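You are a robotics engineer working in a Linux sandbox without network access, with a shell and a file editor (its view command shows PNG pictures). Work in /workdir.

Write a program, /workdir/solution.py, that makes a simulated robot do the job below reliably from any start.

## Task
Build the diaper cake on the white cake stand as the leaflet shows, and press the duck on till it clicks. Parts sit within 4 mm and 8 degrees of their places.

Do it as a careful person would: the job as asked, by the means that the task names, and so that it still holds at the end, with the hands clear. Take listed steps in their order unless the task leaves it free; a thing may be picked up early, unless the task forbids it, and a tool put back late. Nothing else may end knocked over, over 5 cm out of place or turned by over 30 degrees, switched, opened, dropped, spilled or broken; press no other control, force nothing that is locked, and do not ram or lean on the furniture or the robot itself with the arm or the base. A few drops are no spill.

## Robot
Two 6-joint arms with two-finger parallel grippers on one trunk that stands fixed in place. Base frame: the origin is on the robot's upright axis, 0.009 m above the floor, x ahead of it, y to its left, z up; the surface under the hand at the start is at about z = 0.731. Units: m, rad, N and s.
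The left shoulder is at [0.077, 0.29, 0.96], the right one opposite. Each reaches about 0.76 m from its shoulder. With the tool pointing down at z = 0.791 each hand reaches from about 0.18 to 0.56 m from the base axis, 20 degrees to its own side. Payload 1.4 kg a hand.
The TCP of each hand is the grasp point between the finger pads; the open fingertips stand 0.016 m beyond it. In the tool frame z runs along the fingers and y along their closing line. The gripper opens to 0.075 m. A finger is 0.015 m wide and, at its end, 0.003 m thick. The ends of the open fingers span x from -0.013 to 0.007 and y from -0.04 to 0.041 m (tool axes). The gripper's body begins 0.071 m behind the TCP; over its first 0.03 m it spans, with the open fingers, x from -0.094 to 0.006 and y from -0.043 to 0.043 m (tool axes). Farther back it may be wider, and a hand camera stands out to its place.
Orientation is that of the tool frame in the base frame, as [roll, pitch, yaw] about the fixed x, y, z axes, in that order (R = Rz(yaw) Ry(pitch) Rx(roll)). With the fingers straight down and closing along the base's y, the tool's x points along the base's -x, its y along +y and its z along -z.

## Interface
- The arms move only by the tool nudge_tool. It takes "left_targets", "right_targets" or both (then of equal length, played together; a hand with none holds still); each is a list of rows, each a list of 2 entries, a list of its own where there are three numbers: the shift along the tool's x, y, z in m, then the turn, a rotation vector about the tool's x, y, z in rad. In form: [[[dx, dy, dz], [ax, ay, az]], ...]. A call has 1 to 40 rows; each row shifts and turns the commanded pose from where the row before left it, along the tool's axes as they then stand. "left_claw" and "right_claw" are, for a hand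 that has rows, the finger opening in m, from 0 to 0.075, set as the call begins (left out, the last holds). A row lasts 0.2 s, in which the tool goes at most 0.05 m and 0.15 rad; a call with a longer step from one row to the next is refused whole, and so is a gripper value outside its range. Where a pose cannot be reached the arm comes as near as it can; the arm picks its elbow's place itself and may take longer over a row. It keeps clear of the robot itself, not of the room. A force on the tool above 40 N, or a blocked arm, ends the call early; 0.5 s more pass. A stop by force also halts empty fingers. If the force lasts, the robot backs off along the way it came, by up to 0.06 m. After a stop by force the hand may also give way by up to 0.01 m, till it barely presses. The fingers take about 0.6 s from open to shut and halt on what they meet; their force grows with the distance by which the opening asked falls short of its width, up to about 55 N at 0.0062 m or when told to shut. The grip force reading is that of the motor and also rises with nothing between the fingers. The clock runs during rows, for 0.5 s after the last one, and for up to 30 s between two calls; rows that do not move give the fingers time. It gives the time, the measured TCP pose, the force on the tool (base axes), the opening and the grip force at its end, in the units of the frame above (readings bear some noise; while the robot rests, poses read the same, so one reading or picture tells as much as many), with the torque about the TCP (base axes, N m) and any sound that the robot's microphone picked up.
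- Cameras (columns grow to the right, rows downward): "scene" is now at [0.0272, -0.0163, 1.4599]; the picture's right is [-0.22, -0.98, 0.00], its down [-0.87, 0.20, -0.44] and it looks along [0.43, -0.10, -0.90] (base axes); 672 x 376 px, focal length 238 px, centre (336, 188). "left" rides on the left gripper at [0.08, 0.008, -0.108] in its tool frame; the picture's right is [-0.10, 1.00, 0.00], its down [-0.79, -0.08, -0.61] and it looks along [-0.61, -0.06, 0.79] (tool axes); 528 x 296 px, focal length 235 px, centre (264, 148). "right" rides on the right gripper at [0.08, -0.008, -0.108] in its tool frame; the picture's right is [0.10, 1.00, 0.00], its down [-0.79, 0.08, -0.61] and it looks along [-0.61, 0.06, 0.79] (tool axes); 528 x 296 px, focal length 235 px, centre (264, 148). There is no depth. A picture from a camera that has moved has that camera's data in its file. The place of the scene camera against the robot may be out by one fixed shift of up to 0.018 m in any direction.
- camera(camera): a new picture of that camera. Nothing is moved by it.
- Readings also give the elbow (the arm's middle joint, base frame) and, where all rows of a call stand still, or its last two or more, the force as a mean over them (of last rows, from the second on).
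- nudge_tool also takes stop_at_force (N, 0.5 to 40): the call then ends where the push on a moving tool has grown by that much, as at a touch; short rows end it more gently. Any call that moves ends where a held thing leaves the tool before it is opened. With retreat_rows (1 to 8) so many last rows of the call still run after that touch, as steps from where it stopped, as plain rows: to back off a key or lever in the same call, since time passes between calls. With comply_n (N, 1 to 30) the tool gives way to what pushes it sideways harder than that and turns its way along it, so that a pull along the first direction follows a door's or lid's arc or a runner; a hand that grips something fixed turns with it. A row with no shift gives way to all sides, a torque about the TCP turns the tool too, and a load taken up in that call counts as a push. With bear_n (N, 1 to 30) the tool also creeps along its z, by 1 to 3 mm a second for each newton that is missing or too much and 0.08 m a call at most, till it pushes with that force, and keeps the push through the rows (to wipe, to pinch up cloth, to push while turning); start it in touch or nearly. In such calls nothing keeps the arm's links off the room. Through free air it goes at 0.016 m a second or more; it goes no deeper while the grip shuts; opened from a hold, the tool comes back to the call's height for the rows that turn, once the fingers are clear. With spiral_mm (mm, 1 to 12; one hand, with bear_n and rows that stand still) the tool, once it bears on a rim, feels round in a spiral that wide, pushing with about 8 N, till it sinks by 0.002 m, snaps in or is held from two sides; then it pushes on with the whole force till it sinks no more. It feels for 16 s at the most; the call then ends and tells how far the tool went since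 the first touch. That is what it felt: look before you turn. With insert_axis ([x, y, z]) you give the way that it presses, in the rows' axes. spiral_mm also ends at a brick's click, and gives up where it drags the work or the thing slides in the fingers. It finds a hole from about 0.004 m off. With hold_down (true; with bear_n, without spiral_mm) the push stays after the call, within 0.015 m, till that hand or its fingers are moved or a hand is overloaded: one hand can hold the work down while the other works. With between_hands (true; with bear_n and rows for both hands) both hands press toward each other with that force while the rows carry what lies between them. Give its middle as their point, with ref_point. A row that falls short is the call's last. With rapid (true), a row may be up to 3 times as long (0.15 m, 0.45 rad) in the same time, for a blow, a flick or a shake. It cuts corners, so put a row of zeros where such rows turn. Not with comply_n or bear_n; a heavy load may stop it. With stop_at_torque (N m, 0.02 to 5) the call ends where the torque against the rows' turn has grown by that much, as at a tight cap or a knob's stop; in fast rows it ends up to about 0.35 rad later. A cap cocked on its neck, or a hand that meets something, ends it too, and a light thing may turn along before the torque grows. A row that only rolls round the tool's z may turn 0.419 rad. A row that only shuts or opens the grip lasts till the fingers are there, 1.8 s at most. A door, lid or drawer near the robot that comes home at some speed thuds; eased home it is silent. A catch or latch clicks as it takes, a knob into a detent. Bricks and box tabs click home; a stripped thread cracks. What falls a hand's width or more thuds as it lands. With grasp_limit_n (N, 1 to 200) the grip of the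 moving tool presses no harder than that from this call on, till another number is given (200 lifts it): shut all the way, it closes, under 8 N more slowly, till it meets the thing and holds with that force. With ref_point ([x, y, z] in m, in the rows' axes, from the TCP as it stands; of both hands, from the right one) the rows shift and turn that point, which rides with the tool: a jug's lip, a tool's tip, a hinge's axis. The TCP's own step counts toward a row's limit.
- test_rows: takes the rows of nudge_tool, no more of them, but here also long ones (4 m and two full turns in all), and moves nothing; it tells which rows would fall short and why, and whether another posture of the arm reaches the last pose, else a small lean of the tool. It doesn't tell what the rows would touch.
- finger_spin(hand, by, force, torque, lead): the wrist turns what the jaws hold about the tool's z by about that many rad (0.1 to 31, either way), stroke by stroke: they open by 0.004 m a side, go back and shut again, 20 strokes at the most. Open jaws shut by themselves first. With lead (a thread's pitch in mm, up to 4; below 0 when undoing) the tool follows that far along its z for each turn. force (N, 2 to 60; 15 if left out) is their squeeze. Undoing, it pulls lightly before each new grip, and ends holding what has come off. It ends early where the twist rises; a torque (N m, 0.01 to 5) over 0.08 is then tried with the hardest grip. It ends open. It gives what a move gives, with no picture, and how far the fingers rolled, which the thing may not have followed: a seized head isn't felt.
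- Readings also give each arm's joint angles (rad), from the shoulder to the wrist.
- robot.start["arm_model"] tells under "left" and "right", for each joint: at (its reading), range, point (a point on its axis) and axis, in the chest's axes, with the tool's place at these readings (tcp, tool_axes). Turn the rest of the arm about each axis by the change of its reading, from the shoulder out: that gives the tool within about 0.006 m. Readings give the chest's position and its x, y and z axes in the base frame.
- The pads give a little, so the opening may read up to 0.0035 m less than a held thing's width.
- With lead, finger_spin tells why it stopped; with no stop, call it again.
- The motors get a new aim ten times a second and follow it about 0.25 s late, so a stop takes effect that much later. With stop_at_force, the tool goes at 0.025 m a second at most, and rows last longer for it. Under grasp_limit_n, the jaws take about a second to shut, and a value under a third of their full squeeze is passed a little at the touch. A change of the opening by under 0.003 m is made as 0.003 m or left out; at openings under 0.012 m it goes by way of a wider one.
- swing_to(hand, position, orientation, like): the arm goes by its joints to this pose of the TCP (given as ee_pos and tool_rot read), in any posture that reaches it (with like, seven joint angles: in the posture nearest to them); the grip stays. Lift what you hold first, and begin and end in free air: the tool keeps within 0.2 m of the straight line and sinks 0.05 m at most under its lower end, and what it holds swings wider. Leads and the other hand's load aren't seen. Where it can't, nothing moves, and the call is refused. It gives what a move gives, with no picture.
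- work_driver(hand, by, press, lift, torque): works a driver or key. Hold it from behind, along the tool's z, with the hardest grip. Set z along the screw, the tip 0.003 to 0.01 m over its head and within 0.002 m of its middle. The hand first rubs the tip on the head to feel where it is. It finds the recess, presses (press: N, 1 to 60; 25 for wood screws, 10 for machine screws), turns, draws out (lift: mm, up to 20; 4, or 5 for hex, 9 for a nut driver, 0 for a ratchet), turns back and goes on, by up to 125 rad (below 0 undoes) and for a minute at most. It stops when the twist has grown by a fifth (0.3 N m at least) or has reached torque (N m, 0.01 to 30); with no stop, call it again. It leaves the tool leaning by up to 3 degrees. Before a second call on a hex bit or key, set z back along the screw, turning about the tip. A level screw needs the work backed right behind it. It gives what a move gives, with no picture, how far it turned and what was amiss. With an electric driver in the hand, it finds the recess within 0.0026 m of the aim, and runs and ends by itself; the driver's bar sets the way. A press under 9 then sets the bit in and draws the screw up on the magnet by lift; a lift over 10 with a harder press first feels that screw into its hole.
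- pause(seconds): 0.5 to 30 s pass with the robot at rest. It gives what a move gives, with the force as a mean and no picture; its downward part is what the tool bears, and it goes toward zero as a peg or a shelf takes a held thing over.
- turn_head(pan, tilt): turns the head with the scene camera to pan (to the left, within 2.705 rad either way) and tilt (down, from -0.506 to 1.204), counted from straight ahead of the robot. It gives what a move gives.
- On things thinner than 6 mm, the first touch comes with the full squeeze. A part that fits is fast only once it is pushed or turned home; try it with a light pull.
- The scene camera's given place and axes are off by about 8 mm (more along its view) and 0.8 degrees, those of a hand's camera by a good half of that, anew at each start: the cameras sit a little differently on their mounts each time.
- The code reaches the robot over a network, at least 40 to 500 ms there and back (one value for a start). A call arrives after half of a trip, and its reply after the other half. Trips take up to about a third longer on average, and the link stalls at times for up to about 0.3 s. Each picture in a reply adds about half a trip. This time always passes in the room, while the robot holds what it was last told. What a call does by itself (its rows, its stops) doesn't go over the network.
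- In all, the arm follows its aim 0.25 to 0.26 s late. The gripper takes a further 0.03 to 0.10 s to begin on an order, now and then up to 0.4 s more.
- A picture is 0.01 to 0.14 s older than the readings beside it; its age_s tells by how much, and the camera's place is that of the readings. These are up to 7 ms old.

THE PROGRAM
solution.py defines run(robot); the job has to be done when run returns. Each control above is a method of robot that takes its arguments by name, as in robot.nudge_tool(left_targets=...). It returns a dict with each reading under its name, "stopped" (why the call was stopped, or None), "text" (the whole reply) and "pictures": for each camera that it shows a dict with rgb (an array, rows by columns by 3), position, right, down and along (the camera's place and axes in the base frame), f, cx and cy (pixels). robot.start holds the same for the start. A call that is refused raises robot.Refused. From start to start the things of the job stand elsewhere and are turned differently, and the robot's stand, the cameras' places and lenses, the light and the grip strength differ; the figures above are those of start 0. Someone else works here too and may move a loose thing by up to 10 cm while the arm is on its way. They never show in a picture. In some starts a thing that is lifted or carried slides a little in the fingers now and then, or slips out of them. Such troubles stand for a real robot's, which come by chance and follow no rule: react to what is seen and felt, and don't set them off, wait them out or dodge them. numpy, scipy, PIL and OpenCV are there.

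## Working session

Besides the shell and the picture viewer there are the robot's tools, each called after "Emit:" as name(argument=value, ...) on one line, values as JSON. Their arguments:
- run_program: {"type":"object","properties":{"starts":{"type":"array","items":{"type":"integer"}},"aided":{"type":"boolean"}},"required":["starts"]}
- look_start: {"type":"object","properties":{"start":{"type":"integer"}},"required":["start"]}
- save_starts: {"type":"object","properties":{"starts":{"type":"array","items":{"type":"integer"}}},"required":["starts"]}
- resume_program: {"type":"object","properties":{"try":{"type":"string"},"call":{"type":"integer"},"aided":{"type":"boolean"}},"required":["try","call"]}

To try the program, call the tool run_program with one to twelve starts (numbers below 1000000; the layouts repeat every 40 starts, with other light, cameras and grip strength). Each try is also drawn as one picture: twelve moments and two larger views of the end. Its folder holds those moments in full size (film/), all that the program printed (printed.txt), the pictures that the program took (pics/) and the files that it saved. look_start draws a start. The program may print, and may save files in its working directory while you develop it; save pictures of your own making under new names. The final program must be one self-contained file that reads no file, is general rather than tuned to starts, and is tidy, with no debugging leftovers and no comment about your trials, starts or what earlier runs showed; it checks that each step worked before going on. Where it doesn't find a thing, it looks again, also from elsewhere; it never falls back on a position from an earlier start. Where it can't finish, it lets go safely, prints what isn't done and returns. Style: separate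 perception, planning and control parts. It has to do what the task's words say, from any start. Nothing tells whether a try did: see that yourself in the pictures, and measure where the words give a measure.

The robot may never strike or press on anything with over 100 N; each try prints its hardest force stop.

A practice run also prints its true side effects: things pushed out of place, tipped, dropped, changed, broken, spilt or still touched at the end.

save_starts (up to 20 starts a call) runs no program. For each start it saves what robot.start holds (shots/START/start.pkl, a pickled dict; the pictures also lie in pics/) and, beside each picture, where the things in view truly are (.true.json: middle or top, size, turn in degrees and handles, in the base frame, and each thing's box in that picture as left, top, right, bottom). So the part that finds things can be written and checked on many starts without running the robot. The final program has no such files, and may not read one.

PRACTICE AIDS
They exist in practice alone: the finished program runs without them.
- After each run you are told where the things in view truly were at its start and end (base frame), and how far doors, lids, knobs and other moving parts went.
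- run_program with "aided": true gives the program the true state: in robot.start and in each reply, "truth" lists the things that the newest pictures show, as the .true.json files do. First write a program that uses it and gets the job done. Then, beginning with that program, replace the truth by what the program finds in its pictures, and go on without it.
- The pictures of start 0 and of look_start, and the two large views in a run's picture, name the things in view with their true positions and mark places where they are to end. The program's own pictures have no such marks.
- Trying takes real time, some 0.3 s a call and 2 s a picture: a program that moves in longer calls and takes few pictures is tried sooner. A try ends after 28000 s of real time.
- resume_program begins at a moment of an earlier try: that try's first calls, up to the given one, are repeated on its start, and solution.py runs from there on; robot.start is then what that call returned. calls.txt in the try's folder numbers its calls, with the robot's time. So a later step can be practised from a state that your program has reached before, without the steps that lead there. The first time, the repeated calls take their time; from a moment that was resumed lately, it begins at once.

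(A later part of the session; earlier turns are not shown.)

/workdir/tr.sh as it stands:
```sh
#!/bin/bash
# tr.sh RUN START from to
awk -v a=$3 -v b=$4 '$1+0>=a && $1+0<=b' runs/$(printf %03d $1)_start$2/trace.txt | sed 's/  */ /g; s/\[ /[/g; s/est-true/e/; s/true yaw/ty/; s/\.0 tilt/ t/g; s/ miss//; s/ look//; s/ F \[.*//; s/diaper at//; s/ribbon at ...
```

```bash
cd /workdir && python score.py 29; cat score.py; grep -E "FAILED|!!|RELEASED" runs/029_start123/trace.txt | sed 's/  */ /g' | cut -c1-130; grep -cE "RELEASED" runs/029_start*/trace.txt | tr '\n' ' '
```

```text
118 diapers [2.  2.  0.5 0.4 1.  1.8 1.9] terry [1.2 1.  0.4 1. ] (by band's turn max 2.2) tilt 0 band 0.3/0/0° tier 1.0/0/-0° duck 0.6/0/4° snap
119 diapers [0.9 1.7 1.  3.2 1.8 1.4 2.1] terry [3.  0.7 0.8 0.8] (by band's turn max 3.8) tilt 0 band 0.9/0/-2° tier 0.5/0/2° duck 0.7/0/-1° snap
120 diapers [0.9 0.5 0.8 1.3 0.7 1.5 0.7] terry [0.9 0.4 0.4 0.6] (by band's turn max 1.9) tilt 0 band 1.5/0/0° tier 1.1/0/0° duck 0.5/1/0° snap
123 diapers [1.  0.6 2.3 1.1 2.4 1.8 2.9] terry [2.  1.5 0.5 0.5] (by band's turn max 5.5) tilt 0 band 0.9/0/3° tier 0.3/0/-1° duck 0.4/0/-2° snap
125 diapers [1.4 0.2 0.8 1.4 0.8 0.8 3.6] terry [2.1 0.4 1.5 0.4] (by band's turn max 3.3) tilt 0 band 1.3/0/1° tier 0.3/0/1° duck 0.4/0/2° snap
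126 diapers [0.9 0.1 0.5 1.6 1.7 1.1 1.6] terry [1.5 0.9 1.2 0.9] (by band's turn max 1.7) tilt 0 band 0.3/0/0° tier 0.7/0/-1° duck 0.7/0/2° snap
127 diapers [1.1 1.4 1.1 0.4 0.9 1.9 1.7] terry [1.2 2.  1.3 2.7] (by band's turn max 2.9) tilt 0 band 0.9/0/-0° tier 0.4/0/-2° duck 0.7/0/0° snap
136 diapers [2.3 1.8 2.3 1.7 1.  1.9 1.7] terry [1.1 0.6 1.1 1.2] (by band's turn max 3.4) tilt 0 band 0.5/0/1° tier 0.9/0/0° duck 0.7/0/0° snap
140 diapers [1.8 0.8 0.2 0.3 1.8 0.7 0.9] terry [2.2 1.  2.3 0.2] (by band's turn max 2.3) tilt 0 band 1.1/0/0° tier 0.7/0/4° duck 0.7/0/2° snap
149 diapers [0.7 2.6 1.  1.5 2.4 2.  0.2] terry [0.9 1.9 1.1 0.9] (by band's turn max 2.5) tilt 0 band 0.6/0/-0° tier 0.5/0/-2° duck 0.5/1/2° snap
150 diapers [1.  0.3 1.8 1.1 1.3 0.5 0.7] terry [0.7 1.3 0.9 1.7] (by band's turn max 2.2) tilt 0 band 1.6/0/1° tier 0.8/0/0° duck 0.7/0/0° snap
174 diapers [0.9 1.8 2.2 2.4 1.9 1.  1.6] terry [0.8 1.7 0.6 2.2] (by band's turn max 3.7) tilt 0 band 1.4/0/2° tier 1.9/0/0° duck 0.7/1/4° snap
"""score.py RUN [starts]: true final errors from an aided run's log"""
import pickle,sys,glob,numpy as np
D=np.pi/180
def wrap(a): return (a+180)%360-180
def final(log):
    S=None;rolls={'diaper roll':[],'terry roll':[]};one={}
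    for n,kw,o in log:
        T=o.get('truth') or [];s=[t for t in T if t['name']=='cake stand']
        if not s: continue
        S=s[0]
        for t in T:
            d=(np.array(t['centre'])-S['centre'])*1e3+[0,0,105];c=complex(*d[:2])*np.exp(-1j*S['yaw']*D)
            if t['name'] in rolls and abs(c)<65 and abs(d[2]-(63.5 if 'diaper' in t['name'] else 152.5))<6:
                rolls[t['name']]=[r for r in rolls[t['name']] if abs(r[0]-c)>20]+[(c,t['tilt'])]
            elif t['name'] in ('ribbon band','cake tier','duck topper'):
                y=t['yaw']-S['yaw'];one[t['name']]=(c-{'r':-3j,'c':-1j,'d':.7}[t['name'][0]]*np.exp(1j*y*D),d[2]-{'r':39,'c':128,'d':232}[t['name'][0]],y,t['tilt'])
    return rolls,one
def errs(rolls,ph):
    return [np.array([abs(c-r*np.exp(1j*(ph+a+np.arange(n)*360/n)*D)).min() for c,_ in rolls[k]]) for k,r,a,n in (('diaper roll',49.7,90,7),('terry roll',31,45,4))]
def report(rolls,one):
    if 'ribbon band' not in one: return 'no band'
    b=one['ribbon band'][2];P=b+np.arange(-10,10,.25)
    ph=P[np.argmin([np.sum(np.concatenate(errs(rolls,p)+[[0]])**2) for p in P])];e=errs(rolls,ph)
    return (f"diapers {e[0].round(1)} terry {e[1].round(1)} (by band's turn max {np.concatenate(errs(rolls,b)+[[0]]).max():.1f}) tilt {max([0]+[t for k in rolls for _,t in rolls[k]])} "
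      +' '.join(f"{k.split()[k[0]!='d']} {abs(v[0]):.1f}/{v[1]:.0f}/{wrap(v[2]-ph):.0f}°" for k,v in one.items()))
if __name__=='__main__':
    for d in sorted(glob.glob(f'runs/{int(sys.argv[1]):03d}_*'),key=lambda d:int(d.split('start')[1])):
        log,looks=pickle.load(open(d+'/log.pkl','rb'));r=final(log)
        print(d.split('start')[1],report(*r),'snap' if any('snap' in (o.get('heard') or '') for _,_,o in log) else 'NO SNAP')
72 RELEASED misfit 0.02 ribbon at [-0. -0. 38.8] yaw 73 tilt 0.0 est-true [ 0.9 0.1 -0.2] true yaw 74.0 tilt 0
118 RELEASED misfit 0.24 diaper at [48.3 6.7 63.2] yaw -32 tilt 0.0 est-true [ 0.3 -0.3 0.2] true yaw 51.0 tilt 0
171 RELEASED misfit 0.24 diaper at [26.1 43.4 63.2] yaw -51 tilt 0.0 est-true [1.1 0.4 0.2] true yaw 82.0 tilt 0
208 RELEASED misfit 0.21 diaper at [-17.9 46. 63.1] yaw 20 tilt 0.0 est-true [0.1 0. 0.1] true yaw -144.0 tilt 0
245 RELEASED misfit 0.41 diaper at [-47.8 14.2 63.1] yaw -9 tilt 0.0 est-true [0.2 0.2 0.1] true yaw -135.0 tilt 0
281 RELEASED misfit 0.15 diaper at [-41.2 -27.2 63.1] yaw 53 tilt 0.0 est-true [-0.2 -0.2 0.1] true yaw -2.0 tilt 0
318 RELEASED misfit 0.46 diaper at [ -3.5 -50.8 63.2] yaw 55 tilt 0.0 est-true [-0.5 -0.8 0.2] true yaw -164.0 tilt 0
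366 RELEASED misfit 0.72 diaper at [ 33. -36.9 63.2] yaw -4 tilt 0.0 est-true [-0. -0.9 0.2] true yaw 30.0 tilt 0
393 RELEASED misfit 0.21 cake t at [ -92.7 -180.5 21.7] yaw -0 tilt 0.0 est-true [-0.6 0.5 -0.3] true yaw 1.0 tilt 0
435 RELEASED misfit 0.08 cake t at [ -0. 0.3 127.7] yaw 71 tilt 0.0 est-true [-0.1 -0. -0.3] true yaw 70.0 tilt 0
486 RELEASED misfit 0.25 terry at [ 28.3 12.5 152.2] yaw 6 tilt 0.0 est-true [ 0.3 -0.5 0.2] true yaw -10.0 tilt 0
524 RELEASED misfit 0.08 terry at [-13.5 28.2 152.1] yaw 85 tilt 0.0 est-true [-0.5 1.2 0.1] true yaw -138.0 tilt 0
564 RELEASED misfit 0.09 terry at [ 13.8 -28.1 152.2] yaw 56 tilt 0.0 est-true [-0.2 -2.1 0.2] true yaw -87.0 tilt 0
599 RELEASED misfit 0.44 terry at [-27.4 -11.6 152.1] yaw -4 tilt 0.0 est-true [0.6 0.4 0.1] true yaw -126.0 tilt 0
630 RELEASED misfit 0.63 duck t at [ -85.6 -186. 17. ] yaw 160 tilt 105.9 est-true [-1.6 0. -0. ] true yaw 161.0 tilt 107
663 RELEASED misfit 0.08 duck t at [ 0. 0.3 233. ] yaw 71 tilt 0.0 est-true [ 0. -0.7 0. ] true yaw 69.0 tilt 0
694 !! {'heard': 'snap'}
runs/029_start118/trace.txt:14 runs/029_start119/trace.txt:16 runs/029_start120/trace.txt:21 runs/029_start123/trace.txt:16 runs/029_start125/trace.txt:16 runs/029_start126/trace.txt:15 runs/029_start127/trace.txt:14 runs/029_start136/trace.txt:17 runs/029_start140/trace.txt:16 runs/029_start149/trace.txt:14 runs/029_start150/trace.txt:16 runs/029_start174/trace.txt:16 
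```

View /workdir/runs/029_start123/film.png

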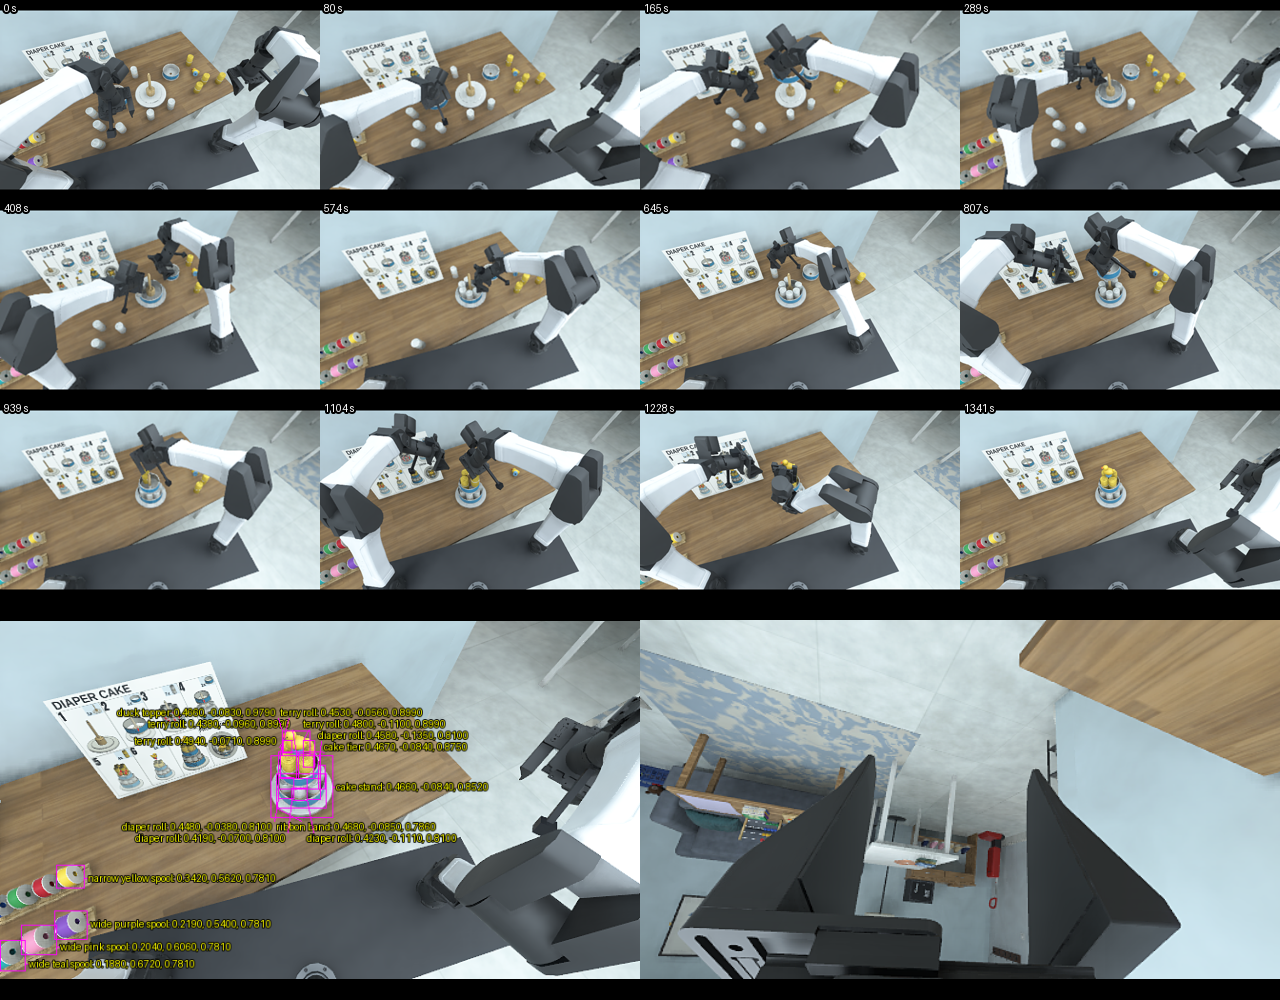

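```bash
cd /workdir && for r in 025 026 028 029; do grep -h "BOW.*ribbon at \[ *-*[0-9]\.[0-9]* *-*[0-9]\.[0-9]* *3[89]" -B6 runs/${r}_start*/trace.txt | grep -E "RELEASED|BOW" | sed -E 's/.*(RELEASED|BOW \w+).*yaw (-?[0-9]+) tilt.*true yaw (-?[0-9]+).*/\1 \2 \3/' | awk '/RELEASED/{r=$2} /BOW/{printf "%s:%d/%d%s ", $4, r-$4, $3-$4, ($2=="True"?"":"?")}'; echo; done; ./tr.sh 29 123 366 376 | cut -c1-110
```

```text
48:0/-1 36:1/-1 135:2/2 136:1/0 71:1/0 154:1/1 137:2/0 73:0/0 43:1/0 140:2/2 135:0/0 46:1/1 126:-1/0 
134:-1/1 137:-1/-1 125:0/2 149:-2/-2 139:1/0 37:0/-1 145:2/0 147:2/0 38:3/1 -156:0/1 131:1/0 52:-1/-1 
143:-2/-1 177:1/0 38:-1/0 -164:-1/0 140:0/1 153:0/0 130:2/2 133:0/-2 130:0/1 76:1/0 152:0/0 -155:0/1 
140:1/1 144:2/2 154:0/0 74:-1/-2 70:0/-1 139:1/0 144:-1/1 125:2/1 137:1/1 150:0/0 41:-1/-1 126:-1/0 
366 left all 455 0.92 part 20 1.00  [33. -36.9 63.2] yaw -4 tilt 0.0 e [-0. -0.9 0.2] ty 30 t 0
366 RELEASED misfit 0.72  [33. -36.9 63.2] yaw -4 tilt 0.0 e [-0. -0.9 0.2] ty 30 t 0
369 right all 356 0.89 part 1 1.00  [33.4 -36.4 63.2] yaw -4 tilt 0.0 e [0.4 -0.4 0.2] ty 30 t 0
371 right all 530 0.98 part 2 1.00  [33.5 -36.5 63.2] yaw -4 tilt 0.0 e [0.5 -0.5 0.2] ty 30 t 0
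371 BOW True  [130.3 -178.3 21.7] yaw -87 tilt 0.0 e [-0.7 -1.3 -0.3] ty -88 t 0
371 PICK right cake tier [604. -268. 22.] pitch 30 q [0. 0.9 1.4 0.4 0.2 0.5] t=924 cpu=86
373 scene all 471 0.94 part 93 1.00  [130.3 -178.1 21.7] yaw -87 tilt 0.0 e [-0.7 -1.1 -0.3] ty -88 t 0
374 right all 353 0.99 part 190 0.99  [130.1 -178.1 21.7] yaw -87 tilt 0.0 e [-0.9 -1.2 -0.3] ty -88 t 0
375 glide [-2.7 -1.6 -1.3] z 63
376 settle [3. -1. 2.3]
```

```bash
cd /workdir && ls && wc -l src/*.py && grep -n "crowded" src/p5*.py | head -20
```

```text
aim.py
bow.pkl
bow2.pkl
bowdata.py
bowdata2.py
build.py
bw.pkl
core.py
dbg.py
det4.pkl
det7.pkl
duckdata.py
e1.py
e2.py
e3.py
e4.py
e5.py
e6.py
e7.py
e8.py
e9.py
ed.py
lg.py
lib1.py
mock.py
mont.py
mounts.pkl
old
ov.py
pics
replay.py
runs
score.py
shots
solution.py
src
src_v1
src_v2
src_v3
src_v4
start0
t_14.py
t_97.py
t_97b.py
t_b62.py
t_body.py
t_body2.py
t_body3.py
t_bow.py
t_bow0.py
t_bow2.py
t_bow3.py
t_bow4.py
t_bow5.py
t_bow6.py
t_bw.py
t_c42.py
t_cal.py
t_col.py
t_col2.py
t_det.py
t_det2.py
t_det3.py
t_det4.py
t_det5.py
t_det6.py
t_det7.py
t_dg.py
t_dim.py
t_dist.py
t_duck.py
t_duck2.py
t_dv.py
t_dy.py
t_el.py
t_est.py
t_ev.py
t_ev2.py
t_ex.py
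t_fl.py
t_fl2.py
t_fork.py
t_forkr.py
t_h.py
t_j.py
t_jam.py
t_k.py
t_lag.py
t_last.py
t_mv.py
t_p.py
t_pb.py
t_plan.py
t_pr.py
t_push.py
t_r2.py
t_r30.py
t_res.py
t_ring.py
t_ring2.py
t_rk.py
t_sc.py
t_seat.py
t_slot.py
t_sp.py
t_st.py
t_stuck.py
t_take.py
t_take2.py
tab2.py
tools.py
tr.sh
tt.py
v
vis1.py
zd.py
zz.py
   262 src/p0_model.py
   583 src/p1_see.py
   373 src/p2_world.py
   491 src/p3_plan.py
   184 src/p4_control.py
   477 src/p5_job.py
  2370 total
339:        crowded = len(seated) > 3 and len(seated) == seated[0].kind.count  # then a new grasp disturbs the others
340:        astray = [part for part in seated if part.seat.misfit(part) > min(.5 + .12 * (part.placings + crowded), 1)]
```

```bash
cd /workdir && cat src/p5_job.py
```

```text
# ======================================================================================
# The job
# ======================================================================================

IN_HAND = np.array([.0008, .0005, .0008, .015, .015, .015])  # how a part shifts as the fingers shut
DUCK_TWIST = 2 * DEG  # the duck also turns a little then
PRESS_FORCES = (5, 8, 11, 14, 17, 22, 28, 35)
MOST_SETBACKS = 14


class Builder:
    def __init__(self, robot):
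        self.world = World(robot)
        self.arms = {side: Arm(self.world, side) for side in SIDES}
        self.seats, self.finished, self.doubted = None, [], []

    def other(self, arm):
        return next(other for other in self.arms.values() if other is not arm)

    # ---- Getting to know the scene ----

    def measure_hands(self):
        """Finds each hand camera's mount from pictures of the fingers, shut and open."""
        for side, arm in self.arms.items():
            arm.follow([[arm.model.joints[0], .1, 1.6, 1.3, 0, 0]], claw=0, rest=3)
            shots = [(self.world.picture(side), arm.model.gap)]
            arm.send([], claw=WIDE_OPEN, rest=4)
            arm.model.mount = fit_mount(arm.model.mount, shots + [(self.world.picture(side), arm.model.gap)])
            arm.follow([park_joints(side)])

    def calibrate(self, arm):
        """Finds the arm's errors from two looks at the table."""
        swing, sign = heading(self.world.stand.middle - arm.model.shoulder[:3, 3]), SIDES[arm.side]
        for joints in ([swing + sign * .25, .1, 1.55, 1.45, 0, 0], [swing + sign * .7, .3, 1.4, 1.45, 0, sign * 1.1]):
            arm.check(arm.follow([joints], rest=1))
            self.world.look(arm.side)
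        arm.park()

    def view_from(self, arm, target, **wishes):
        """Brings the arm's camera to look at the target. Tells whether that could be done."""
        return any(arm.travel(joints, claw=WIDE_OPEN, rest=1)
                   for joints in itertools.islice(viewpoints(self.world, arm.model, target, **wishes), 4))

    def park(self):
        for arm in sorted(self.arms.values(), key=lambda arm: -arm.model.tool[Z, 3]):
            try:
                arm.park()
            except Failed:
                self.other(arm).park()
                arm.glide(shift(z=.04) @ arm.model.tool, free=False)
                arm.park()

    def take_stock(self):
        """Clears and empties the hands, and finds everything on the table anew."""
        world = self.world
        if world.room:
            self.park()
        hunches = world.survey()
        for arm in self.arms.values():
            if arm.load:
                self.set_aside(arm, arm.load)
                arm.park()
            if not arm.model.calibrated and world.stand in world.parts:
                self.calibrate(arm)
        for kind, (x, y) in hunches + [(None, spot) for spot in grid([.58, .33], [-.48, -.16, .16, .48])]:
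            if any(kind in (None, part.kind) for part in world.missing):
                arm = self.arms['left' if y > 0 else 'right']
                self.other(arm).park()
                if self.view_from(arm, (x, y, 0), height=75 * DEG, distance=.32):
                    world.search(world.look(arm.side))
        if world.stand in world.missing:
            raise Failed('the cake stand is not to be seen')

    def look_at(self, part, side, height):
        """A close view of the part from about this compass direction and elevation, or None."""
        eye = part.middle + circle(.15, 0, side)
        arm = min(self.arms.values(), key=lambda arm: length(eye - arm.model.shoulder[:3, 3]))
        self.other(arm).park()
        if self.view_from(arm, part.middle + circle(.4 * part.kind.radius, 0, side), side=side, height=height, distance=.21):
            return self.confirm(arm.side, part)
        return None

    def find_bow(self, ring):
        """Looks down on a ring from several sides until its bow stands out. A bow that is not
        seen at all is taken to be on the far side."""
        world, evidence = self.world, np.zeros(len(BOW_TURNS))
        bows = heading(ring.pose[:3, X]) + BOW + BOW_TURNS
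        near = heading(-ring.middle)
        belief = -(wrap(BOW_TURNS) / (1.5 * DEG)).clip(-7, 7) ** 2 if ring.oriented else -3 * np.cos(bows - near)
        for blind, aside in np.array([(60, 10), (-60, 70), (0, -15), (130, -70), (-130, 30), (180, 90)]) * DEG:
            side, bow = near + blind, bows[(evidence + belief).argmax()]
            if ring.oriented or evidence.max() > 12:
                side = bow + np.copysign(1, wrap(near - bow)) * aside
            view = self.look_at(ring, side, 45 * DEG)
            if view:
                evidence += bow_evidence(view, (ring.kind, ring.pose), world.shapes())
            rivals = abs(wrap(BOW_TURNS - BOW_TURNS[evidence.argmax()])) > 4.5 * DEG
            if evidence.max() > max(60, evidence[rivals].max() + 20):
                break
        best = (np.maximum(evidence, 0) + belief).argmax()
        ring.anchor = ring.anchor @ turn(Z, BOW_TURNS[best])
        ring.oriented |= evidence[best] > 25

    def confirm(self, camera, part):
        """Looks, and makes sure that this part and all others in sight are still where they were.
        A loose part that fits the view only in part is looked for anew, once."""
        view = self.world.look(camera, part)
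        gone = self.world.gone(view)
        edges, share = view.support[part]
        if camera != 'scene' and edges > 40 and share < (.3 if part.seat or part in self.doubted else .72):
            gone.append(part)
            self.doubted.append(part)
        for each in gone:
            each.lose()
        if gone:
            raise Failed(f'the {gone[0].kind.name} is no longer where it was')
        return view

    def choose_seats(self):
        world, stand = self.world, self.world.stand
        for kind in (BAND, DUCK):
            if not world.of(kind):
                raise Failed(f'the {kind.name} is not to be seen')
        self.inspect(world.of(BAND)[0])
        stand.anchor = shift(*stand.anchor[:3, 3])
        self.seats = cake_seats(stand, choose_phase(world))

    # ---- Moving one part ----

    def pick(self, arm, part, grasp):
        """Grips and lifts the part. Tells whether it is seen to be firmly held."""
        world, grip, opening = self.world, GRIPS[part.kind], opening_for(part)
        self.other(arm).park()
        if not arm.travel(arm.model.solve(pre_grasp(part.pose @ grasp)), claw=opening if part.seat else WIDE_OPEN, rest=1):
            arm.model.setbacks.append(arm.model.solve(part.pose @ grasp))
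            raise Failed(f'there is no way to the {part.kind.name}')
        part.loosen(part.doubt / 10)
        for camera in ('scene', arm.side):
            self.confirm(camera, part)
        tool = arm.model.nearest(part.pose @ grasp, (0, 0, .007))
        arm.glide(shift(z=.028) @ tool, claw=opening)
        arm.settle(shift(z=.028) @ tool, .15 * (opening - grip.width))
        if arm.lower(shift(z=.028) @ tool, .028) > .007:
            raise arm.setback(f'the fingers did not get round the {part.kind.name}')
        if not part.seat:
            arm.settle(tool, .0015, upright_weight=1)
        arm.grip(0, grip.force)
        if not grip.held[0] < arm.model.gap < grip.held[1]:
            arm.grip(opening)
            raise arm.setback(f'the {part.kind.name} is not between the fingers')
        local, seat = inverse(arm.model.tool) @ part.pose, part.seat
        centred = arm.model.tool @ shift(y=-(local @ grasp)[Y, 3]) @ local @ turn(Z, DUCK_TWIST * (part.kind is DUCK))
        part.put(centred, all_ways(.002, .08) if part.kind is DUCK else IN_HAND, arm.model)
        if part.kind in RINGS:  # it swings round till its wall lies flat on the pads
            part.loosen(all_ways(0, .06))
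        part.seat, part.lost_at, part.inspected = None, None, False
        arm.glide(shift(z=max(.03, seat.approach[Z] if seat else 0)) @ arm.model.tool, free=False)
        edges, share = world.look(arm.side, part).support[part]
        return (edges < 30 or share > .55) and arm.miss(part.pose @ grasp)[Z] < .007

    def release_costs(self, arm, part, seat):
        """The turns about its axis that make no difference to the held part, and what setting it
        down costs by way of release and by turn."""
        spins = turn(Z, TURNS if part.kind in ROLLS else np.zeros(1))
        return spins, np.min([seat.rate(Space(self.world, arm.model, brush=brush), spins @ inverse(part.local), -.002) + extra
                              for brush, extra in ((0, 0), (BRUSH, HOPELESS))], 0)

    def transfer(self, arm, part, grasp, seat):
        """Takes the part to the seat, or puts it back at once if it does not lie well in the hand."""
        origin = part.seat or Seat(part.kind, part.pose)
        firm = self.pick(arm, part, grasp)
        if origin.stand or firm and np.isfinite(self.release_costs(arm, part, seat)[1]).any():
            return self.place(arm, part, seat)
        arm.lower(arm.model.tool, (arm.model.tool - origin.pose @ grasp)[Z, 3])
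        part.put(origin.pose, on_table(.004, .05))
        self.release(arm, part, origin, [arm.side])
        raise arm.setback(f'the {part.kind.name} did not lie well in the hand')

    def place(self, arm, part, seat):
        world, (spins, costs) = self.world, self.release_costs(arm, part, seat)
        if not np.isfinite(costs).any():
            raise arm.setback(f'the {part.kind.name} cannot be set down as it is held')
        release, spin = np.unravel_index(costs.argmin(), costs.shape)
        part.lost_at, planned = seat.home if seat.stand else None, part.local

        def tool_at(*offset, roomier=0):
            pose = seat.pose @ RELEASES[max(release, min(release + roomier, 3))][0] @ spins[spin]
            hold = clear_hold(Space(world, arm.model), pose, planned, part.local)
            return arm.model.nearest(shift(*offset) @ pose @ inverse(hold), hold[:3, 3])

        if not arm.travel(arm.model.solve(tool_at(*seat.approach)), rest=1):
            arm.model.setbacks.append(arm.model.solve(tool_at(0, 0, 0)))
            raise Failed(f'there is no way to the place of the {part.kind.name}')
        cameras = [arm.side]
        if seat.stand:
            helper = self.other(arm)
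            if part.kind is DUCK:
                wishes = dict(target=seat.pose[:3, 3] + [0, 0, .008], height=12 * DEG, distance=.2)
            else:
                wishes = dict(target=seat.pose[:3, 3] + [0, 0, min(seat.hover, .055) + .025], height=48 * DEG)
            helps = self.view_from(helper, work=[tool_at(*seat.approach), tool_at(0, 0, 0)], **wishes)
            cameras.append(helper.side if helps else 'scene')
            world.loosen_cake(.001)
            self.confirm('scene', world.stand)
        self.watch(part, cameras)
        try:
            if seat.stand:
                arm.settle(tool_at(*seat.approach), .002, part.local[:3, 3])
            self.insert(arm, part, seat, tool_at, cameras)
        except Slipped:
            part.put(seat.pose)
        except Failed:
            if not world.clicked:
                for offset in ((0, 0, seat.hover), seat.approach):
                    arm.glide(tool_at(*offset), free=False)
                raise
        self.release(arm, part, seat, cameras)

    def watch(self, part, cameras):
        """Sees how the held part lies in the hand and where the cake is below it."""
        part.loosen(IN_HAND / 2)
        edges, shares = np.transpose([borne_out(self.world.look(camera, part).support, self.world.cake) for camera in cameras])
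        if edges.sum() > 150 and edges @ shares < .35 * edges.sum():
            raise Failed('the cake is no longer where it was')

    def insert(self, arm, part, seat, tool_at, cameras):
        """Lowers the held part into its seat, and begins again if it catches or arrives askew.
        A roll that has caught leans further outward the next time."""
        pegged, catches = part.kind in PEGGED, 0
        for attempt in range(4):
            tool_at = functools.partial(tool_at, roomier=catches * (part.kind in ROLLS))
            arm.glide(tool_at(0, 0, seat.hover), .012, rest=1)
            if seat.stand:
                self.watch(part, cameras)
            arm.settle(tool_at(0, 0, seat.hover), seat.precision, part.local[:3, 3])
            short = arm.lower(tool_at(0, 0, seat.hover), seat.hover)
            if not seat.stand:
                return
            if short > .003 and pegged and not self.world.clicked:
                sunk = arm.feel_round(min(short - .002, .0035))
                height = part.pose[Z, 3] - seat.pose[Z, 3] + .004
                short = arm.lower(tool_at(0, 0, height), height) if sunk else short
            self.world.loosen_cake(.001 if short < .004 else .003, .0005)
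            high = .006 + .002 * attempt if part.kind in ROLLS else .004
            catches += short > .004
            if short < high or self.world.clicked:
                self.watch(part, cameras)
                off = arm.miss(tool_at(0, 0, 0), part.local[:3, 3])
                centred = pegged or length(off[:2]) < seat.precision + .001 * (1 + attempt)
                if off[Z] < high and centred or self.world.clicked:
                    return
        raise arm.setback(f'the {part.kind.name} does not go down into its place')

    def release(self, arm, part, seat, cameras):
        """Opens the fingers as far as there is room, draws back and sees how the part has come to rest."""
        world, grip = self.world, GRIPS[part.kind]
        space = Space(world, arm.model, without=[part])
        way_up = arm.model.solve(shift(z=np.array([0, .015, .03])) @ arm.model.tool)
        spare = np.arange(.003, .0121, .001)
        room = np.array([space.clearance(way_up, grip.width + 2 * each).min() for each in spare])
        level = turn(Z, heading((part.pose @ inverse(seat.pose))[:3, X])) @ seat.pose
        part.seat = seat.home if seat.stand else None
        level[:3, 3] = np.r_[(seat if part.seat and part.kind in PEGGED else part).pose[:2, 3], seat.pose[Z, 3]]
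        part.put(level)
        part.loosen(part.doubt / 5 + on_table(.001))
        part.placings += bool(seat.stand)
        arm.grip(grip.width + 2 * spare[np.argmax(np.minimum(spare, 2 * room + .002))])
        arm.glide(shift(z=.025) @ arm.model.tool, .004)
        arm.glide(pre_grasp(shift(z=-.025) @ arm.model.tool), rest=1)
        world.loosen_cake(.0005, .0005)
        edges, shares = np.transpose([world.look(camera, part).support[part] for camera in cameras])
        if edges.sum() > 30 and (shares * (edges >= 10)).max() < .35:
            part.lose()
            raise Failed(f'the {part.kind.name} has not stayed as it was let go')

    def set_aside(self, arm, part):
        """Sets a held part down on a free spot of the table."""
        space, spots = Space(self.world, arm.model), Transfers(self.world, part).free_spots()
        if not spots:
            raise Failed(f'there is no room for the {part.kind.name} on the table')
        rests = turn(Z, TURNS) @ resting(part)
        costs = np.array([Seat(part.kind, shift(*spot)).rate(space, rests @ inverse(part.local), -.002)[0] for spot in spots])
        spot, way = np.unravel_index(costs.argmin(), costs.shape)
        self.place(arm, part, Seat(part.kind, shift(*spots[spot]) @ rests[way]))

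    def draw_nearer(self, part):
        """Rakes a part that is too far to grasp toward the robot. Tells whether there was a way."""
        cost, side, tool, stroke = plan_rake(self.world, part)
        arm, middle = self.arms[side], part.middle
        self.other(arm).park()
        if not np.isfinite(cost) or not arm.travel(arm.model.solve(shift(z=.04) @ tool), claw=0, rest=1):
            return False
        self.confirm(side, part)
        tool = shift(*part.middle - middle) @ tool
        arm.settle(shift(z=.04) @ tool, .002)
        low = shift(z=0 if part.kind in RINGS else -.018) @ tool
        arm.glide(low, .004, free=False)
        arm.glide(shift(*stroke) @ low, .003, start=low, free=False)
        arm.glide(shift(*-stroke / 8 + [0, 0, .05]) @ arm.model.tool, free=False)
        part.put(shift(*stroke / 2) @ part.pose)
        arm.park()
        part.lose()
        self.take_stock()
        return True

    def move(self, parts, seats):
        """Makes the first move of the best way of bringing one of the parts to one of the seats.
        Tells whether there was a way."""
        for directly, brush in ((len(parts) > 1, 0), (False, 0), (False, BRUSH)):
            plans = [(*Transfers(self.world, part, brush=brush).plan(seats, directly), part) for part in parts]
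            cost, side, grasp, target, part = min(plans, key=lambda plan: plan[0])
            if np.isfinite(cost):
                self.transfer(self.arms[side], part, grasp, target)
                return True
        return False

    # ---- The leaflet's steps ----

    def turn_round(self, ring):
        """Brings a ring whose bow is hidden nearer, and turns it. Tells whether there was a way."""
        spots = sorted(Transfers(self.world, ring).free_spots(), key=lambda spot: length(spot - [.33, 0]))
        turns = turn(Z, heading(ring.pose[:3, X]) + np.array([90, 135, -135, -90]) * DEG)
        return bool(spots) and self.move([ring], [Seat(ring.kind, shift(*spot) @ each) for spot in spots[:3] for each in turns])

    def make_room(self, pose, others):
        """Takes the nearest roll among these parts away from the pose. Tells whether there was a way."""
        for part in sorted(others, key=lambda part: length(part.middle - pose[:3, 3])):
            if part.kind in ROLLS and ROLL_RADIUS < length((part.pose - pose)[:2, 3]) < .2:
                spots = [spot for spot in Transfers(self.world, part).free_spots() if length(spot - pose[:2, 3]) > .2]
                if spots and self.move([part], [Seat(part.kind, shift(*spot)) for spot in spots]):
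                    return True
        return False

    def correct(self, seated):
        """Sets a part anew that does not sit well, if need be after taking its neighbours out.
        Tells whether anything was moved."""
        crowded = len(seated) > 3 and len(seated) == seated[0].kind.count  # then a new grasp disturbs the others
        astray = [part for part in seated if part.seat.misfit(part) > min(.5 + .12 * (part.placings + crowded), 1)]
        return (any(self.move([part], [part.seat]) for part in astray)
                or any(self.make_room(part.pose, seated) for part in astray if part.seat.misfit(part) > .8))

    def advance(self, loose, seated, seats):
        """Makes one move toward filling the next free seat. Tells whether there was a way."""
        order = ring_order(self.world, seats)[1] if len(seats) > 1 else [0]
        if any(self.move(loose, [seats[i]]) for i in order):
            return True
        if seats[order[0]].hemmed_in(self.world):
            return self.make_room(seats[order[0]].pose, seated)
        bystanders = [part for part in self.world.parts if not part.seat]
        return any(map(self.draw_nearer, loose)) or any(self.make_room(part.pose, bystanders) for part in loose)

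    def fill(self, kind, seats):
        """Fills the seats of one step."""
        world = self.world
        for count in range(4 * len(seats) + 10):
            if len(world.of(kind)) < kind.count and all(part.seat for part in world.of(kind)):
                self.take_stock()
            seated = [part for part in world.of(kind) if part.seat]
            loose = [part for part in world.of(kind) if not part.seat]
            for part in seated + loose:
                if not part.inspected:
                    self.inspect(part)
            if world.clicked:
                return
            if count < 2 and any(not part.oriented and self.turn_round(part) for part in loose) or self.correct(seated):
                continue
            if len(seated) == len(seats):
                return
            if not loose:
                raise Failed(f'a {kind.name} is not to be seen')
            if not self.advance(loose, seated, seats):
                raise Failed(f'no hand can bring the {kind.name} to its place')
        raise Failed(f'the {kind.name} does not stay in its place')

    def inspect(self, part):
        """Finds out which way a part faces, where that matters, and looks over a full ring of rolls."""
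        if part.kind in RINGS:
            self.find_bow(part)
        if part.kind is BAND and part.seat:
            self.follow_band(part)
        if part.kind in ROLLS and sum(bool(each.seat) for each in self.world.of(part.kind)) == part.kind.count:
            self.world.loosen_cake(.0005, .0012)
            self.look_at(part, heading(part.middle - self.world.stand.middle), 72 * DEG)
        if part.kind is DUCK and part.seat:
            part.loosen(on_table(0, .12))
            for height, aside in ((50, 0), (70, 180)):
                self.look_at(part, heading(part.pose[:3, X]) + aside * DEG, height * DEG)
        part.inspected = True

    def follow_band(self, band):
        """The stand is round, so the band's bow sets the cake's front: the plan is turned to it."""
        stand, off = self.world.stand, heading((inverse(band.seat.pose) @ band.pose)[:3, X])
        if abs(off) < ALLOWED_TURN / 2:
            stand.anchor = stand.anchor @ turn(Z, off)

    def press_duck(self):
        """Lays the shut fingers across the duck's back and presses until it clicks."""
        world, duck = self.world, self.world.of(DUCK)[0]
        cost, side, press = plan_press(world, duck.pose)
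        arm, helper = self.arms[side], self.other(self.arms[side])
        above = shift(z=.035) @ duck.pose @ press
        helper.park()
        if not np.isfinite(cost) or not arm.travel(arm.model.solve(above), rest=1):
            raise Failed('there is no way to press on the duck')
        arm.grip(0)
        helps = self.view_from(helper, duck.pose[:3, 3], height=25 * DEG, work=[above, duck.pose @ press])
        cameras = [side, helper.side if helps else 'scene']
        for camera in cameras:
            self.confirm(camera, duck)
        above = shift(z=.024) @ duck.pose @ press
        arm.glide(above)
        arm.settle(above, .001, BLADE)
        if arm.lower(above, .027) < .012:
            arm.push_down(BLADE, PRESS_FORCES)
        arm.glide(shift(z=.035) @ arm.model.tool, free=False, rest=1)
        world.loosen_cake(.002)
        duck.loosen([0, 0, .003, 0, 0, .05])
        if not world.clicked:
            for camera in cameras:
                self.confirm(camera, duck)
            duck.inspected = False
            raise arm.setback('the duck has not clicked')

    def work(self):
        """Goes on from wherever the job stands."""
        if not self.world.clicked:
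            self.take_stock()
            if not self.seats:
                self.choose_seats()
            for kind, seats in self.seats.items():
                if kind not in self.finished or kind is DUCK:
                    self.fill(kind, seats)
                    self.finished.append(kind)
        if not self.world.clicked:
            self.press_duck()
        self.park()

    def let_go(self):
        """Sets down what the hands hold, if need be on whatever is below, and clears them."""
        for arm in self.arms.values():
            self.persist(lambda: arm.load and self.set_aside(arm, arm.load), 3)
            if arm.load:
                arm.lower(arm.model.tool, arm.load.pose[Z, 3])
                arm.load.lose()
                arm.grip(WIDE_OPEN)
        self.park()

    def undone(self):
        """What the cake still lacks."""
        for kind in (BAND, DIAPER, TIER, TERRY, DUCK):
            placed = sum(bool(part.seat) and part.oriented and part.seat.misfit(part) <= 1 for part in self.world.of(kind))
            if placed < kind.count:
                yield f'{kind.name}: {kind.count - placed} of {kind.count} not in place'
        if not self.world.clicked:
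            yield 'the duck has not clicked'

    def persist(self, action, tries):
        """Tries the action again after each setback. Tells whether it came to its end."""
        for _ in range(tries):
            try:
                action()
                return True
            except Exception as failure:  # a refused call, too: whatever it was, the scene is looked at anew
                print('Setback:', failure)
        return False

    def build(self):
        if not (self.persist(self.measure_hands, 2) and self.persist(self.work, MOST_SETBACKS)):
            self.persist(self.let_go, 3)
        undone = list(self.undone())
        print('Not done: ' + '; '.join(undone) if undone else 'The cake is built and the duck has clicked.')


def run(robot):
    Builder(robot).build()
```

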